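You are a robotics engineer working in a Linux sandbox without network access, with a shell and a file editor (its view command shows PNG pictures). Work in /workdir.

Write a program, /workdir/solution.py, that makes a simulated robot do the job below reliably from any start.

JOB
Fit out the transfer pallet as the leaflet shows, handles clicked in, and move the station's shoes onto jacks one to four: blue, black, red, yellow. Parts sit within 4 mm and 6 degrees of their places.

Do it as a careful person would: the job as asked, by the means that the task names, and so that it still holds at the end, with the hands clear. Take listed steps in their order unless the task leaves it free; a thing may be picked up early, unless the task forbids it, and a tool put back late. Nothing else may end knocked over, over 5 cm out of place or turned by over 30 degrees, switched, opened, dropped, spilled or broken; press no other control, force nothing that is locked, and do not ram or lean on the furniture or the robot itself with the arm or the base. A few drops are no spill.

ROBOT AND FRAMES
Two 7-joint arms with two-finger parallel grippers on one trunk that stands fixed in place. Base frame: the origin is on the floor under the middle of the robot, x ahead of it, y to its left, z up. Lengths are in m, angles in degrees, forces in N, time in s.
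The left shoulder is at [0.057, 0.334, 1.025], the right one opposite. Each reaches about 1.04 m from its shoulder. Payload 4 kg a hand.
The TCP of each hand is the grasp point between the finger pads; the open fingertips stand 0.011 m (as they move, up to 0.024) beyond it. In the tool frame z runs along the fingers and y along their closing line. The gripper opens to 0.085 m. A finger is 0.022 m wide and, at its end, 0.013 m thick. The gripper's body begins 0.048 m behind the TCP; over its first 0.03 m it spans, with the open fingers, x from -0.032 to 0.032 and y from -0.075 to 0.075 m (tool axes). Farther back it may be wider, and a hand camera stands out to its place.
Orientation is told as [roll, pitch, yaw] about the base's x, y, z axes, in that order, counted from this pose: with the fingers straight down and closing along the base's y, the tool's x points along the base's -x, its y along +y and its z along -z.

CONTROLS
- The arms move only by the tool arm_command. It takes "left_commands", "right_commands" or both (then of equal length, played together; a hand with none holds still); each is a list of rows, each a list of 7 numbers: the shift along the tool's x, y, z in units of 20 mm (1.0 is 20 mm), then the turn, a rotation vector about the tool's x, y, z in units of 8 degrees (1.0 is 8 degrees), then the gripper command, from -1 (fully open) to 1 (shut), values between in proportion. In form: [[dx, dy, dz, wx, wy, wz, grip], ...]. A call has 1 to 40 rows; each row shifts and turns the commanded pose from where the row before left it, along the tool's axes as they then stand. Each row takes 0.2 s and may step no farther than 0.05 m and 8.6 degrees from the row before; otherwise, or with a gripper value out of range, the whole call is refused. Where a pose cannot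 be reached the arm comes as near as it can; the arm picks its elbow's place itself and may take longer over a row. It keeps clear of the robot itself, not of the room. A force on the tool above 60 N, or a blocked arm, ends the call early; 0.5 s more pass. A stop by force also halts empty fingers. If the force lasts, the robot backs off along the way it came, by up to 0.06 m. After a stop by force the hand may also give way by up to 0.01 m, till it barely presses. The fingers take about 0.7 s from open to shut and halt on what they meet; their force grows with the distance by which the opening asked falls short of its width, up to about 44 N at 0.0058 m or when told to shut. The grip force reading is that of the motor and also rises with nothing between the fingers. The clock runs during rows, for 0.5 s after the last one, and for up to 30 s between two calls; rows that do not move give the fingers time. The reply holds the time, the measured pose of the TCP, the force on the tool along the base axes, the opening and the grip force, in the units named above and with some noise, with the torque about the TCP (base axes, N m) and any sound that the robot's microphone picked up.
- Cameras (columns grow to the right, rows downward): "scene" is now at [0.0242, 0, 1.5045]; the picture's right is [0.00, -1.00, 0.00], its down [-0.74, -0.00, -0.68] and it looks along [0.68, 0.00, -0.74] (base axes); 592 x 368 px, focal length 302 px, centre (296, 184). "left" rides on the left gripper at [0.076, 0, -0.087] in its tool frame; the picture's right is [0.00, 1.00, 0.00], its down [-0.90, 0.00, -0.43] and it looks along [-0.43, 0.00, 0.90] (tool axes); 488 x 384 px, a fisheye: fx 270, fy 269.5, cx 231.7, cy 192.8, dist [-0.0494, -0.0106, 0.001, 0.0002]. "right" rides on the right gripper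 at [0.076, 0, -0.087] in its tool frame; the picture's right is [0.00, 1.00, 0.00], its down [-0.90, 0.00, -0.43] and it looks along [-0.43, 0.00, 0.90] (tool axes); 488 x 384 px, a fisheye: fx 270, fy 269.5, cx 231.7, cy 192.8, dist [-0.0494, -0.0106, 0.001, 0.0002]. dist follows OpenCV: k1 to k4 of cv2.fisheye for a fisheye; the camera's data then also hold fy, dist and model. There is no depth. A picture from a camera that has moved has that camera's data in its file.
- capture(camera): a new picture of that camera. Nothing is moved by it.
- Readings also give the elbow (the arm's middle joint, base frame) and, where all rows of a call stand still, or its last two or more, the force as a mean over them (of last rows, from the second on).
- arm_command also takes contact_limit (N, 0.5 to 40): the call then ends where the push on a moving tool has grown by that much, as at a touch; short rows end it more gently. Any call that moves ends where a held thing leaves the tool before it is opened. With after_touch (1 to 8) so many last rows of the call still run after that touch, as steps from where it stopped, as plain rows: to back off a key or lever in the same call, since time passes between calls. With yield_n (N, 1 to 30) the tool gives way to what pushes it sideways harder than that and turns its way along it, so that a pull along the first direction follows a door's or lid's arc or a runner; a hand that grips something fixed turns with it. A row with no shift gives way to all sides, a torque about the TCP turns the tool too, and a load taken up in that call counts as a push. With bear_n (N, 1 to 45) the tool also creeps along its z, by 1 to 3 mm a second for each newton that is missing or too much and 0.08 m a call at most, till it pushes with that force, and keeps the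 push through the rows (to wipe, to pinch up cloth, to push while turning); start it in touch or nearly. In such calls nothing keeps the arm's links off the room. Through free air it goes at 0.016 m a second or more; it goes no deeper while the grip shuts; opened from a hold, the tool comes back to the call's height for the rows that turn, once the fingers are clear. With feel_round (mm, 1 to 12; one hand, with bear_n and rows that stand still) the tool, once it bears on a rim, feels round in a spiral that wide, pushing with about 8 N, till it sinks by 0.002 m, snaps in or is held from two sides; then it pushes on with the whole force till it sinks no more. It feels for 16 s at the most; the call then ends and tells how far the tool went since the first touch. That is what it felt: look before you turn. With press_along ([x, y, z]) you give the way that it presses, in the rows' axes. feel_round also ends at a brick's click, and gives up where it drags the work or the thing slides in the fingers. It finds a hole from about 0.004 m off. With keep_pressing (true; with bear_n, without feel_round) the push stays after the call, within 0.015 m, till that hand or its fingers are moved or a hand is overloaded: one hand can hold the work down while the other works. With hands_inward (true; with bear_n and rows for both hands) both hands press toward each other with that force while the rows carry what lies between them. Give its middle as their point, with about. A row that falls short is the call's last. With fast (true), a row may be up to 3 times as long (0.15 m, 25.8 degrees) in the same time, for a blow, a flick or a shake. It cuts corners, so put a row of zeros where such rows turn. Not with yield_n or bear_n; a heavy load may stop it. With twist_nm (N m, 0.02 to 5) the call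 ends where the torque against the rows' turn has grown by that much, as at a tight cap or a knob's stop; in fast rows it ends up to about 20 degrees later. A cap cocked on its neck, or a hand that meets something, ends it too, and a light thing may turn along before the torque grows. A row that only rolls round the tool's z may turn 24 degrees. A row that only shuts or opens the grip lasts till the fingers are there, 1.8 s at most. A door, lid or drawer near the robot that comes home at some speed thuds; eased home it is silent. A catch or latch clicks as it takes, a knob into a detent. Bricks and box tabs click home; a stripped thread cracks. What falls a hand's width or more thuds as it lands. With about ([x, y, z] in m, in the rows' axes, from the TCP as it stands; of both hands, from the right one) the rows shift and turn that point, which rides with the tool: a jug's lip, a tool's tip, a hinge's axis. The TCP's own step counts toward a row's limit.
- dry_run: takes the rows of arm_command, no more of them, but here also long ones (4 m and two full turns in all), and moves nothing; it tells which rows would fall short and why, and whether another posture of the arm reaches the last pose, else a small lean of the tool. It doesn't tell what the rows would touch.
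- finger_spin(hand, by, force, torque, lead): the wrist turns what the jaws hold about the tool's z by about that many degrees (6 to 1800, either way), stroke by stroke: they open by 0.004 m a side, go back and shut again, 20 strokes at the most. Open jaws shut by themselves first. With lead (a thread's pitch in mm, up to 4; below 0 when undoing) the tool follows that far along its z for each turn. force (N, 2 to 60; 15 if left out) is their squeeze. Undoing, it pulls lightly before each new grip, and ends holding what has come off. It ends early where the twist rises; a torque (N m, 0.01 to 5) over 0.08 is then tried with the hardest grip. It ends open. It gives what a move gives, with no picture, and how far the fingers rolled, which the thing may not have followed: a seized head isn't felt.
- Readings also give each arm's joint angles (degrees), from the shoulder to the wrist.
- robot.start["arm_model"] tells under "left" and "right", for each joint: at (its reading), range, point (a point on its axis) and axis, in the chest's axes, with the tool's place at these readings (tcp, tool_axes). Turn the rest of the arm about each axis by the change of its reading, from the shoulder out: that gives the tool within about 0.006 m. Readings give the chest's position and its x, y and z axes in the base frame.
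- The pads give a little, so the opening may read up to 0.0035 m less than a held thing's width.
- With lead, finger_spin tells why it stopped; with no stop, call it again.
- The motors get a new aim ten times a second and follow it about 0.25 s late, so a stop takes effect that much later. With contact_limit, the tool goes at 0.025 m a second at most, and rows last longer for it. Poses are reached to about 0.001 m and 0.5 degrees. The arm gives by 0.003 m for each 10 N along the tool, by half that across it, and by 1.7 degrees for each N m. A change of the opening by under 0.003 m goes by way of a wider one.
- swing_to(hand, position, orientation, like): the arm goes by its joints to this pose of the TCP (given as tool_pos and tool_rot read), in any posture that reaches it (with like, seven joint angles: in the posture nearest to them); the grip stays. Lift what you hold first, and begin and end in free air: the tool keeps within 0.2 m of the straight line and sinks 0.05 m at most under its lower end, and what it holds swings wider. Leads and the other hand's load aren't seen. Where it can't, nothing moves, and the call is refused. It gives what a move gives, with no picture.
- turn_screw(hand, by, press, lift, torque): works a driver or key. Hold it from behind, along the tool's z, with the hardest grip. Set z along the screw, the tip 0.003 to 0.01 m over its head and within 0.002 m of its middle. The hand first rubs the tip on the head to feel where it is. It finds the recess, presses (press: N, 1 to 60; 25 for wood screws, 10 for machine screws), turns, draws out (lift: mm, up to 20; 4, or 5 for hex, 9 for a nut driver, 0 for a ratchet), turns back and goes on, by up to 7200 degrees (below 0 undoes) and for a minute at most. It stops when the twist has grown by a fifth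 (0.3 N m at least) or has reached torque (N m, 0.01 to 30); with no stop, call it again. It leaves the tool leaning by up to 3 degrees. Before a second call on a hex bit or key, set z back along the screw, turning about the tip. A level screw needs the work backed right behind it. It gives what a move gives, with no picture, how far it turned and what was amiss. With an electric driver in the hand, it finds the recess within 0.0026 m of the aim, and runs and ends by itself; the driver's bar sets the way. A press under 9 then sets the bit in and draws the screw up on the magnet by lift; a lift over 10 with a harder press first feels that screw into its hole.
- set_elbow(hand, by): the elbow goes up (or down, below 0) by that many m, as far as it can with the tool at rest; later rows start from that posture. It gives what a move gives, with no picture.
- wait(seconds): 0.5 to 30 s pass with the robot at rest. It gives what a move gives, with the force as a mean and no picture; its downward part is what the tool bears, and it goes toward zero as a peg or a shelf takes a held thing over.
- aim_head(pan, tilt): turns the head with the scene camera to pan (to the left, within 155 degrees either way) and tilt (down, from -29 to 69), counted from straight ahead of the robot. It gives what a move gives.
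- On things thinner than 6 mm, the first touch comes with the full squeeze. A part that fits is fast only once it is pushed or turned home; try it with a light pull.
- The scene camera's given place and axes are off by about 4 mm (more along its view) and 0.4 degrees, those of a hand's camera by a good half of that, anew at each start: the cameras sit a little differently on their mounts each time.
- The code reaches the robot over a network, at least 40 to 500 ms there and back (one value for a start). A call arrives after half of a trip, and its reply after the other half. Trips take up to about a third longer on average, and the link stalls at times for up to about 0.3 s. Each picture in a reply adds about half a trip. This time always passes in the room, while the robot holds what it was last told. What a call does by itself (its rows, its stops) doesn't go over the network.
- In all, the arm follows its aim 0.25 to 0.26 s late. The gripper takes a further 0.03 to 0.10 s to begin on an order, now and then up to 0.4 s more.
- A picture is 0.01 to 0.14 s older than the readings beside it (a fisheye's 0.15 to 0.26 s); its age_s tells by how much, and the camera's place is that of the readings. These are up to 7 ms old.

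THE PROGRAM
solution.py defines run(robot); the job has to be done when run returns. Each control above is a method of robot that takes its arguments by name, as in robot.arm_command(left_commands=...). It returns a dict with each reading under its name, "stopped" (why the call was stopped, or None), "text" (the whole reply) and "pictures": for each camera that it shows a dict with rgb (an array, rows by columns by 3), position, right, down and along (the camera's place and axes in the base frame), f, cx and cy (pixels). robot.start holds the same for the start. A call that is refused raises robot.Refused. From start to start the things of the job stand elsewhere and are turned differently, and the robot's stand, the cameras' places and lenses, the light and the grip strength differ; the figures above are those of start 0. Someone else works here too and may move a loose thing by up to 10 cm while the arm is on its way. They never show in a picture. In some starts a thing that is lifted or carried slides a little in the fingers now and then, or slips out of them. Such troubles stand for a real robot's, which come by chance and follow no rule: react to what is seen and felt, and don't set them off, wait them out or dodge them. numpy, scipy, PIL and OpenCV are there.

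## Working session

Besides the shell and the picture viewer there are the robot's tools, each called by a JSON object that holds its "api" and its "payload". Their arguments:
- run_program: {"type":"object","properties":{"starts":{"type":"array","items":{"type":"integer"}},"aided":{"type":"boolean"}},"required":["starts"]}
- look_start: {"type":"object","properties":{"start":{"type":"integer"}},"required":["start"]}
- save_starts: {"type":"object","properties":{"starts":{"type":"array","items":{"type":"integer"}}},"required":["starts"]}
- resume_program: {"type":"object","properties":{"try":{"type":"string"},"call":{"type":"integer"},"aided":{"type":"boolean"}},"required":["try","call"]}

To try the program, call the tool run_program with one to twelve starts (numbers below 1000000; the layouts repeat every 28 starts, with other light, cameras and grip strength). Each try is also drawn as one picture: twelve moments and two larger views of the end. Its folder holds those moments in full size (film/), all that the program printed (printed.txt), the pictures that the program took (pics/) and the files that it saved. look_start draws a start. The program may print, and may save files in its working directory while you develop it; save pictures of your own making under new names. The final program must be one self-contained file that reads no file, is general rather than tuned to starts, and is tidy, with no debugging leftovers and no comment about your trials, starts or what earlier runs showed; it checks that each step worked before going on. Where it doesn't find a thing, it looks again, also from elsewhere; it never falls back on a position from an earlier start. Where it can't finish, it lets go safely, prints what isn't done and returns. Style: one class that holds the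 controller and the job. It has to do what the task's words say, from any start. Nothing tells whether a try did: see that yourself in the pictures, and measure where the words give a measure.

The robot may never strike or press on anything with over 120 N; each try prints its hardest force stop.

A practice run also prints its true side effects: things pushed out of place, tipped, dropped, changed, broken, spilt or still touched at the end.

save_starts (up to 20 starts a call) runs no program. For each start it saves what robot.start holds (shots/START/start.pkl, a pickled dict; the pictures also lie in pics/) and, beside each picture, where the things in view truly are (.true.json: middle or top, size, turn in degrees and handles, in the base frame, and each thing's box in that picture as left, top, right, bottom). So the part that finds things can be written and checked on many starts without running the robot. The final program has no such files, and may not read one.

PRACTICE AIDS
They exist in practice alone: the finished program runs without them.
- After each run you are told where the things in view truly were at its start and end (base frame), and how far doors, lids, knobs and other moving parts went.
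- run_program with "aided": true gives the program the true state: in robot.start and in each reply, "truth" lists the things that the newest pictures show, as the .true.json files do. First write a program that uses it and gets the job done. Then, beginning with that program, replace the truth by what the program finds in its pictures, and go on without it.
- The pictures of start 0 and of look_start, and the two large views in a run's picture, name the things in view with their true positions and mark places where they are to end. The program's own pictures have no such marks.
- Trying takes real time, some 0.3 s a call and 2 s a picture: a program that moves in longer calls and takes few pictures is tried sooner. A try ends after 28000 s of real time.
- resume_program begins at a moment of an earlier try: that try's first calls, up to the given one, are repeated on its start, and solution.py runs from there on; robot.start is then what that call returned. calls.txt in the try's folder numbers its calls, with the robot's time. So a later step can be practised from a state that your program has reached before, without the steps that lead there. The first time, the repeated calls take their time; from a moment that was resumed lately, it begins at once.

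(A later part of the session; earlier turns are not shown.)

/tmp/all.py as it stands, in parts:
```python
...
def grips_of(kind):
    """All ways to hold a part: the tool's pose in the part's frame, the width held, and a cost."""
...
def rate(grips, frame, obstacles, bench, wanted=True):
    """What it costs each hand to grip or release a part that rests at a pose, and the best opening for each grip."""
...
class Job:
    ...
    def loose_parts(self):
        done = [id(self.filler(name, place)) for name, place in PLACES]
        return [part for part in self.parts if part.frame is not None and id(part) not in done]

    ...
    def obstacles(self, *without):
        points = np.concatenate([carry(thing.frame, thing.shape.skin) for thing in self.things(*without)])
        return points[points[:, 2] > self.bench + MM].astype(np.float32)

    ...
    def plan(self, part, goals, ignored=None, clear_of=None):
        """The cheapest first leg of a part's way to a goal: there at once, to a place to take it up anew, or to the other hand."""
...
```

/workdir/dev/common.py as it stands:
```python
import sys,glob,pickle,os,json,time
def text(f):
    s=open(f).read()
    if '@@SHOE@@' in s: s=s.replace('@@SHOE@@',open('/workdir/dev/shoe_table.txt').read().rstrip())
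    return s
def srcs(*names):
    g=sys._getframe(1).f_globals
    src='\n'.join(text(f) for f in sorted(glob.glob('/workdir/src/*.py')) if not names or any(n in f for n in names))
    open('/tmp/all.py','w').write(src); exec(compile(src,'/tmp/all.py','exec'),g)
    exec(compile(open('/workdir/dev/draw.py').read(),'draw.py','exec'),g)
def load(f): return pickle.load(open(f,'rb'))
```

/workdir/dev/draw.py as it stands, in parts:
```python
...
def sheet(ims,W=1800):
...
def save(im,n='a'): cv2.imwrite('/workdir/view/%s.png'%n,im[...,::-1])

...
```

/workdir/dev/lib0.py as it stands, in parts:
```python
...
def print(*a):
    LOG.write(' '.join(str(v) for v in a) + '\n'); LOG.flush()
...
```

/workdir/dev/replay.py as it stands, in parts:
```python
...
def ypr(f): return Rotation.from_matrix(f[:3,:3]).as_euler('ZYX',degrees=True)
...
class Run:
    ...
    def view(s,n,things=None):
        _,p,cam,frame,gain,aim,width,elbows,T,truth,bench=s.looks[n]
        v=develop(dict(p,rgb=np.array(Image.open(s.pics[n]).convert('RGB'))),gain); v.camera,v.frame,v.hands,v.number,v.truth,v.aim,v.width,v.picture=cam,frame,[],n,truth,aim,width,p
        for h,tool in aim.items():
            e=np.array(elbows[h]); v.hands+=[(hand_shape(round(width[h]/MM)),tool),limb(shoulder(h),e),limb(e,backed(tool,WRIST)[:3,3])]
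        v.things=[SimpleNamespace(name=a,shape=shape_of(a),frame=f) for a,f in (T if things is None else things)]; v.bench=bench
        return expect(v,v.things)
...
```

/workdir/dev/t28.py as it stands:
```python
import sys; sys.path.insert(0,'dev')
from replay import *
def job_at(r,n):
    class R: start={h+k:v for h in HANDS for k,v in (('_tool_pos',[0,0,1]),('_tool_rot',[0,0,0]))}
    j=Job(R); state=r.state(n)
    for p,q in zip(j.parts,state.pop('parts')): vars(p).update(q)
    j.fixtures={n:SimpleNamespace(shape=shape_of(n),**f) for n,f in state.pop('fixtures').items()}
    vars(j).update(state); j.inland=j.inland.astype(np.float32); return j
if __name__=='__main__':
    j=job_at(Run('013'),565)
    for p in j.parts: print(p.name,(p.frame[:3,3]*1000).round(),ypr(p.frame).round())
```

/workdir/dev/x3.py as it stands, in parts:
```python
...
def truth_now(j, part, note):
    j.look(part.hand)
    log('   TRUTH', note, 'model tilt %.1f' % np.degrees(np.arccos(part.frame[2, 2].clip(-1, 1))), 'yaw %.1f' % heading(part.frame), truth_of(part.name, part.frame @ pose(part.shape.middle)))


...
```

```bash
cd /workdir; for s in 2 9; do echo == $s; grep "TRIAL\|TRUTH\|ERR\|PICK\|attach\|abandon\|at place\|heard\|lose\|Error\|insert" runs/017_start$s/log.txt | sed "s/'bear_n': /b/; s/'feel_round': 5//; s/'yield_n': /y/; s/stopped in row 1 (.* hand): //; s/model tilt/mt/" | cut -c1-175 | awk '/TRIAL/{printf "%s", $0; next} {print}' | cut -c1-230; done
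```

```text
== 2
PICK blue ((-32, 0, 64), 'y', 150) {'skew': 0} w 44.9 tilt 30 az -0 str 0.0
    #13 attach -> grip force 31.3 width 45.3 
   TRUTH carried mt 0.3 yaw 0.9 T[1.6 -0.7 0.6] y179 t3
TRIAL {b5, , y30} (4, 0) touch [3.2 -0.5 16.6][0.1 -0.1 -0.3] end [-0.8 -8.5 2.4][-3.3 4 -0.6] 18s it sank and bears ag   TRUTH down mt 5.2 yaw -0.9 T[-1 0.7 4.5] y177 t8
TRIAL {b5, , y30} (0, 4) touch [1.2 3.7 17.5][0 -0.3 -0.2] end [0.6 0.9 -2.1][0.2 0.5 -0.1] 7s it sank and bears ag   TRUTH down mt 0.7 yaw -0.3 T[1.6 0.3 -0.4] y178 t0
    #53 insert -> True [3.3 0.3 -2.2][-0.3 0 0] (10s)
   TRUTH placed T[-1.3 -0.9 0] y178 t0
PICK blue ((-42, 0, 64), 'y', 150) {'skew': 0} w 50.6 tilt 30 az -0 str 0.0
    #69 attach -> grip force 30.8 width 50.0 
   TRUTH carried mt 5.1 yaw -1.3 T[1.2 0.5 1.9] y178 t6
TRIAL {b5, , y30} (4, 0) touch [5 -0.7 19.3][0.2 0.3 -0.1] end [1.3 4.3 13.5][0.2 0.2 0.6] 8s it sank and bears ag   TRUTH down mt 0.2 yaw 0.3 T[-2 0.7 4] y179 t8
ERR the blue has slid in the fingers
    #100 insert -> True [-1.6 3 0.5][0.3 0.3 0.4] (8s)
PICK blue ((-20, 0, 64), 'y', 150) {'skew': 0} w 44.0 tilt 30 az -0 str 0.0
    #116 attach -> grip force 30.9 width 44.2 
   TRUTH carried mt 0.0 yaw -1.1 T[0.6 0.1 2.9] y178 t1
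TRIAL {b5, , y30} (4, 0) touch [5.6 0.3 18.8][0 0 0.2] end [0 1.6 17][0 0.1 -0.2] 17s None   TRUTH down mt 0.1 yaw -0.7 T[-1.7 -0.2 5.6] y178 t6
TRIAL {b5, , y30} (0, 4) touch [0.7 4.4 17.8][0 0 0.2] end [-4 3.2 4.9][-0.8 2.8 -1.1] 12s it sank and bears ag   TRUTH down mt 2.7 yaw -1.4 T[-0.4 0.4 6.4] y177 t5
    #152 insert -> False [4.1 -4.3 19.6][-2 -7.8 -3.5] (21s)
    #162 insert -> True [1.7 0.4 2.2][0.1 -0.2 0] (6s)
   TRUTH placed T[-1.3 -0.9 0] y179 t0
PICK blue ((-8, 0, 66), 'y', 150) {'skew': 0} w 43.8 tilt 30 az -0 str 0.0
    #178 attach -> grip force 30.9 width 44.4 (3s)
   TRUTH carried mt 0.1 yaw -1.0 T[0.6 0.1 3] y178 t2
ERR the blue has slid in the fingers
ERR the blue has slid in the fingers
== 9
PICK blue ((-32, 0, 64), 'y', 150) {'skew': 0} w 44.9 tilt 30 az 0 str 0.3
    #13 attach -> grip force 37.8 width 45.4 (3s)
   TRUTH carried mt 2.5 yaw -0.3 T[1.1 -0.9 -0.2] y179 t3
TRIAL {b5, , y30} (4, 0) touch [2.5 -0.9 17.7][-0.1 0 0.2] end [1.9 6.6 15.3][0 -0.4 0] 17s None   TRUTH down mt 0.3 yaw 0.1 T[-1 0.4 1.5] y179 t5
TRIAL {b5, , y30} (0, 4) touch [-0.2 2.8 16.8][-0.3 0.1 0.3] end [2.5 0.4 -1.9][0.2 -0.1 -0.1] 7s it sank and bears ag   TRUTH down mt 0.4 yaw 0.0 T[1.5 0 -1.2] y179 t0
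    #51 insert -> True [1.6 -1.4 -1.6][-0.2 -0.2 0] (8s)
   TRUTH placed T[-0.5 0.3 -0.2] y180 t0
PICK blue ((-42, 0, 64), 'y', 150) {'skew': 0} w 50.6 tilt 30 az 0 str 0.3
    #67 attach -> grip force 36.9 width 49.8 (3s)
   TRUTH carried mt 6.1 yaw -0.6 T[1.3 0.6 0.8] y179 t7
TRIAL {b5, , y30} (4, 0) touch [4.8 -0.2 19][0.1 0.2 0.1] end [8.8 -3.5 13.9][0.1 0 0.7] 17s None   TRUTH down mt 0.1 yaw 0.7 T[-2.9 0.9 1.9] y180 t10
ERR the blue has slid in the fingers
    #97 insert -> True [0.9 2.5 0.1][0.5 -0.1 0.1] (8s)
PICK blue ((-20, 0, 64), 'y', 150) {'skew': 0} w 44.0 tilt 30 az -0 str 0.2
    #113 attach -> grip force 38.4 width 44.9 
   TRUTH carried mt 0.1 yaw -0.5 T[0.8 -1 3.1] y179 t2
TRIAL {b5, , y30} (4, 0) touch [3.7 0.8 17.6][0.1 -0.1 -0.2] end [-1.4 3.5 -1.5][0.9 2.3 -0.7] 13s it sank and bears ag   TRUTH down mt 2.4 yaw -0.6 T[0.8 0.3 1.6] y178 t2
TRIAL {b5, , y30} (0, 4) touch [0.5 5.5 15.5][0.1 0.1 -0.1] end [-0.4 3.8 0.1][-0.1 1.4 -0.2] 3s it sank and bears ag   TRUTH down mt 1.4 yaw -0.2 T[1.5 1.4 2.1] y179 t3
    #149 insert -> True [-0.7 3.6 -0.3][0.2 1.6 0] (12s)
   TRUTH placed T[-0.5 -1.7 -0.2] y178 t0
PICK blue ((-8, 0, 66), 'y', 150) {'skew': 0} w 43.8 tilt 30 az 0 str 0.1
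    #165 attach -> grip force 38.4 width 44.8 
   TRUTH carried mt 0.2 yaw -1.9 T[-0.1 0.1 4.4] y177 t5
TRIAL {b5, , y30} (4, 0) touch [2.9 0.6 16.8][0 0 0.1] end [2.8 0.4 1.1][0.6 -0.1 0.2] 4s it sank and bears ag   TRUTH down mt 0.6 yaw 0.2 T[1.3 -0.4 0.4] y180 t0
TRIAL {b5, , y30} (0, 4) touch [-1 5.2 18.8][0 0.1 -0.3] end [0.4 1.9 0.5][0.1 1.1 -0.1] 6s it sank and bears ag   TRUTH down mt 1.1 yaw -0.1 T[0.5 -0.6 2.4] y179 t1
    #200 insert -> True [2.5 0.6 0.2][-0.1 -0.3 0] (8s)
   TRUTH placed T[-0.5 -0.7 -0.2] y179 t0
PICK blue ((-32, 0, 64), 'y', 150) {'skew': 14} w 51.8 tilt 33 az -27 str 0.1
    #216 attach -> grip force 34.1 width 52.2 
   TRUTH carried mt 4.9 yaw -8.2 T[0.9 0.6 1.4] y172 t6
TRIAL {b5, , y30} (4, 0) touch [5.9 -2 18.5][0 -0.3 -0.1] end [-4.1 -8 4][-2.5 4.6 -0.7] 10s it sank and bears ag   TRUTH down mt 5.2 yaw -0.7 T[-1.5 2.4 5.8] y-179 t10
TRIAL {b5, , y30} (0, 4) touch [-0.6 3 2.5][-0.4 0 -0.3] direct   TRUTH down mt 0.4 yaw -0.4 T[1.6 2.4 1.8] y180 t4
    #260 insert -> True [-2 -11.2 6.9][-4.6 -0.5 0] (16s)
    #264 t454 lose blue [818 280 786][0 0 0]
   TRUTH placed T[1.5 6.3 -4.2] y-175 t22
PICK blue ((-32, 0, 52), 'y', 150) {'skew': 0} w 44.6 tilt 37 az -27 str 0.4
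    #291 attach -> grip force 33.5 width 50.1 
    #295 t507 lose blue [820 259 902][5 -5 -22]
ERR the blue has left the left hand
PICK red ((-96, 0, 68), 'z', 345) {'depth': 18} w 39.6 tilt 24 az 33 str 0.0
    #322 attach -> grip force 38.7 width 40.7 
   TRUTH lifted mt 77.2 yaw -178.3 T[1.4 -0.1 2.7] y1 t78
   TRUTH later mt 77.3 yaw -178.3 T[2.1 -0.2 2.9] y1 t78
    #334 t576 lose red [711 458 752][-178 4 77]
    #351 t602 lose post [653 470 740][152 0 0]
PICK red ((-96, 0, 68), 'z', 345) {'depth': 10} w 39.6 tilt 22 az 33 str 0.0
    #363 attach -> grip force 37.9 width 41.2 
   TRUTH lifted mt 77.6 yaw -178.4 T[1.6 -0.4 3.2] y2 t78
   TRUTH later mt 77.7 yaw -178.4 T[3.5 -1.3 6.6] y-1 t78
    #375 t646 lose red [710 461 746][180 9 77]
PICK red ((-85, 0, 68), 'z', 345) {'depth': 18} w 47.7 tilt 23 az 31 str 0.0
    #404 attach -> grip force 37.2 width 42.9 
   TRUTH lifted mt 82.9 yaw 174.6 T[1.6 -3.6 3.4] y-7 t77
   TRUTH later mt 82.8 yaw 174.6 T[1.5 -3.8 4.7] y-7 t77
    #416 t712 lose red [698 465 756][175 4 83]
PICK red ((-30, 0, 40), 'z', 345) {'depth': 2} w 80.9 tilt 22 az 27 str 0.1
    #444 attach -> grip force 37.9 width 81.5 
   TRUTH lifted mt 75.6 yaw 172.6 T[0.2 0.3 2.6] y-7 t78
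   TRUTH later mt 75.7 yaw 172.6 T[-0.1 -1.1 3.1] y-7 t78
    #456 t773 lose red [696 472 750][173 4 76]
PICK red ((-18, 0, 40), 'z', 345) {'depth': 0} w 81.7 tilt 22 az 26 str 0.3
    #483 attach -> grip force 38.5 width 82.0 
   TRUTH lifted mt 76.9 yaw 174.0 T[0.2 -0.3 2.1] y-6 t78
   TRUTH later mt 76.9 yaw 174.0 T[-0.3 -1.2 2.7] y-6 t78
    #495 t833 lose red [696 471 751][174 1 77]
PICK red ((-96, 0, 68), 'z', 340) {'depth': 20} w 39.6 tilt 25 az 23 str 0.0
    #523 attach -> grip force 39.4 width 41.1 
   TRUTH lifted mt 76.4 yaw 174.7 T[0.9 -0.4 4.2] y-6 t78
   TRUTH later mt 76.4 yaw 174.7 T[1.4 0.2 4] y-6 t78
    #535 t894 lose red [700 471 750][175 6 76]
```

```bash
cd /workdir/dev; grep "track red" ../runs/017_start27/log.txt | cut -c1-130 | head -24; python3 replay.py 017_start27 80 84 88 166 && echo ok
```

```text
    track red pic 80 m0.70 l0.83 c1.1 base [-0.5 -0.1 1][0.9 0.3 0.3] T[-1.3 -1.6 4.3] y-1 t78
    track red pic 84 m0.60 l0.72 c0.4 base [2.6 -0.5 0.3][-1.2 -0.3 1] T[1.3 -2.1 4.7] y-1 t78
    track red pic 88 m0.61 l0.72 c0.4 base [0.1 -1.1 -2][-4.8 0.3 -0.7] T[2.4 -2.3 2.6] y-1 t79
    track red pic 91 m0.58 l0.67 c0.4 tool [-0.1 0.5 0.8][-0.1 3.7 -0.7] 
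    track red pic 99 m0.58 l0.66 c0.4 tool [0 0.6 0.6][-0.1 4 -0.8] 
    track red pic 121 m0.71 l0.84 c1.1 base [-1.3 -1.4 1.9][0.3 -0.3 0] T[-0.5 -1.1 3.3] y-1 t78
    track red pic 125 m0.61 l0.68 c0.5 base [2.4 -2.2 1.2][-1.6 -1.3 1.1] T[1.8 -3.3 4.5] y-1 t78
    track red pic 129 m0.59 l0.75 c0.4 base [0.9 1.4 -2.8][2.2 -2.4 -0.3] T[2.7 -1.8 1.7] y-2 t78
    track red pic 132 m0.51 l0.61 c0.5 tool [-0.8 1.1 6][-0.9 13.7 -1.9] 
    track red pic 132 m0.57 l0.86 c0.5 tool [-5.1 -0.1 16.7][-3.9 10.7 -2.9] 
    track red pic 140 m0.64 l0.86 c0.4 tool [-2.2 2.2 3.8][-10.7 1 0.4] 
    track red pic 162 m0.75 l0.84 c1.1 base [0.4 -1.4 3.5][0 -1.6 -0.6] T[0.5 -0.8 5.7] y-1 t78
    track red pic 166 m0.66 l0.76 c0.5 base [1.2 -1.5 -3.6][-1.2 -2.2 1.2] T[1.7 -2.3 2.1] y-1 t78
    track red pic 170 m0.59 l0.76 c0.4 base [-4.6 0.8 -2.2][0.5 -1.5 -9.8] T[2.1 -0.4 -0.1] y-11 t78
    track red pic 173 m0.52 l0.57 c0.4 tool [-0.1 -0.2 0.7][0.1 1.3 0.1] 
    track red pic 173 m0.63 l0.89 c0.7 tool [4.2 -1.9 23.1][-5.1 -29.2 4.9] 
    track red pic 181 m0.61 l0.86 c0.7 tool [-0.5 0 1.2][0.5 0.6 0] 
    track red pic 202 m0.79 l0.93 c1.2 base [-0.2 -1.6 0.2][1.1 -0.7 -0.4] T[-0.5 -1.3 2.8] y-11 t78
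    track red pic 206 m0.71 l0.88 c1.1 base [0.4 1.1 0.3][-1.1 0.5 -0.1] T[-0.1 -0.2 3.1] y-11 t78
    track red pic 210 m0.69 l0.88 c1.1 base [-0.5 0.4 -0.3][0 0.5 0] T[-0.6 0.1 2.8] y-11 t78
    track red pic 213 m0.73 l0.87 c1.1 tool [0 0 0][0 0 0] 
    track red pic 221 m0.71 l0.86 c1.1 tool [0 0 0.1][0 -0.1 0] 
    track red pic 241 m0.79 l0.93 c1.1 base [0.2 -1.8 1.5][0.3 -1.3 -0.3] T[0.5 -1.6 3.3] y-11 t78
    track red pic 245 m0.70 l0.85 c1.1 base [-0.3 0.7 -0.6][-0.3 0.5 0] T[0.2 -0.9 2.6] y-11 t78
ok
```

View /workdir/view/a.png

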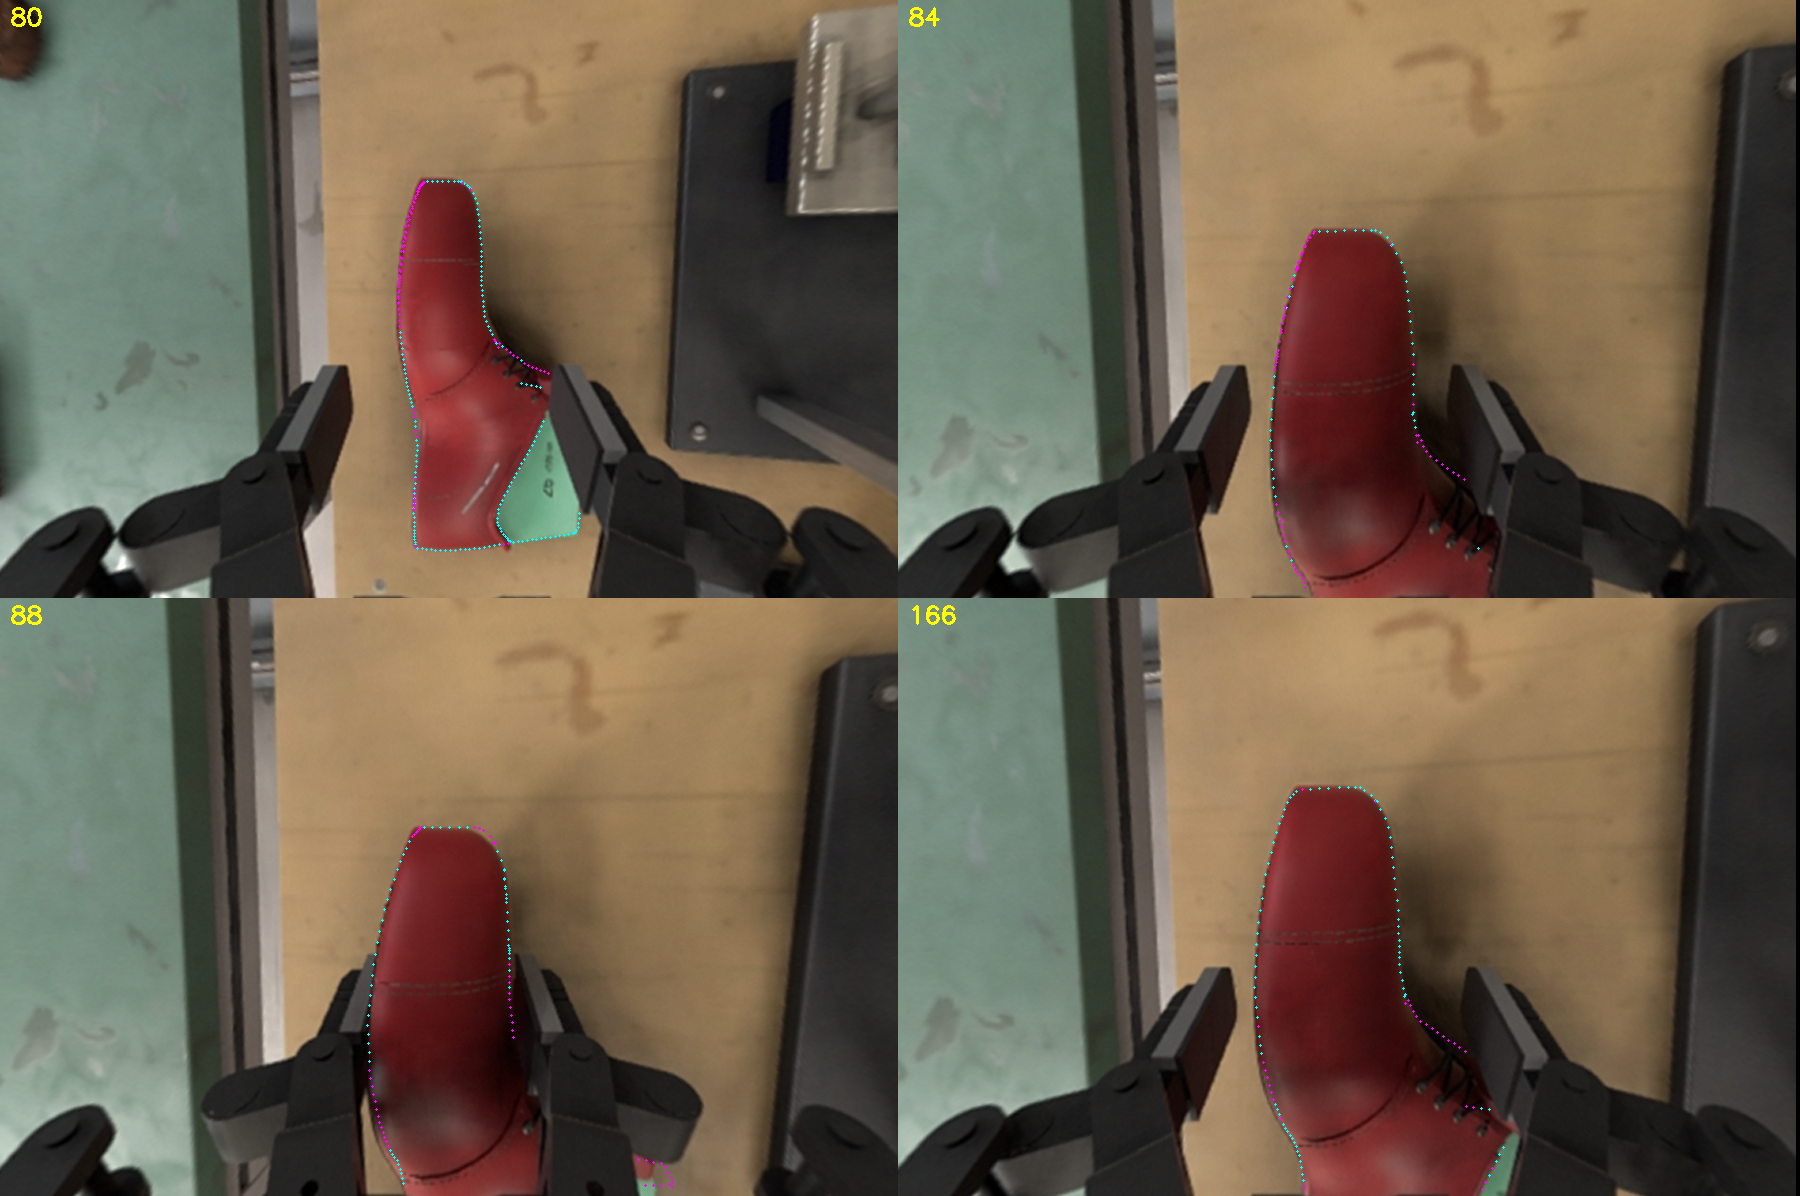

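```bash
cd /workdir/dev; cat > t34.py <<'E'
from t28 import *
ims=[]
for name,ns in (('016_start8',(519,528)),('016_start27',(183,192))):
    r=Run(name)
    for n in ns:
        n=min(r.looks,key=lambda k:abs(k-n)); v=r.view(n); ims.append(cv2.resize(rgb(v),None,fx=1.36,fy=1.36))
save(sheet(ims))
for name,n,which in (('016_start8',531,'red'),('016_start27',269,'post')):
    j=job_at(Run(name),n)
    for p in j.parts:
        if p.name==which and p in j.loose_parts():
            c=grips_of(p.kind); costs,op=rate(c,p.frame,j.obstacles(p),j.bench)
            print(name,p.name,(p.frame[:3,3]*1000).round(),ypr(p.frame).round(),'grips',len(c.frames),'feasible',np.isfinite(costs).sum(1),'min',(costs+c.costs).min(1),'aside',j.plan(p,[],clear_of=p.frame[None,:3,3]).cost)
E
python3 t34.py; grep -h "heard" ../runs/016_start{8,19}/log.txt | grep -v snap | cut -c1-200
```

```text
Traceback (most recent call last):
  File "/workdir/dev/t34.py", line 11, in <module>
    if p.name==which and p in j.loose_parts():
                         ^^^^^^^^^^^^^^^^^^^^
ValueError: The truth value of an array with more than one element is ambiguous. Use a.any() or a.all()
```

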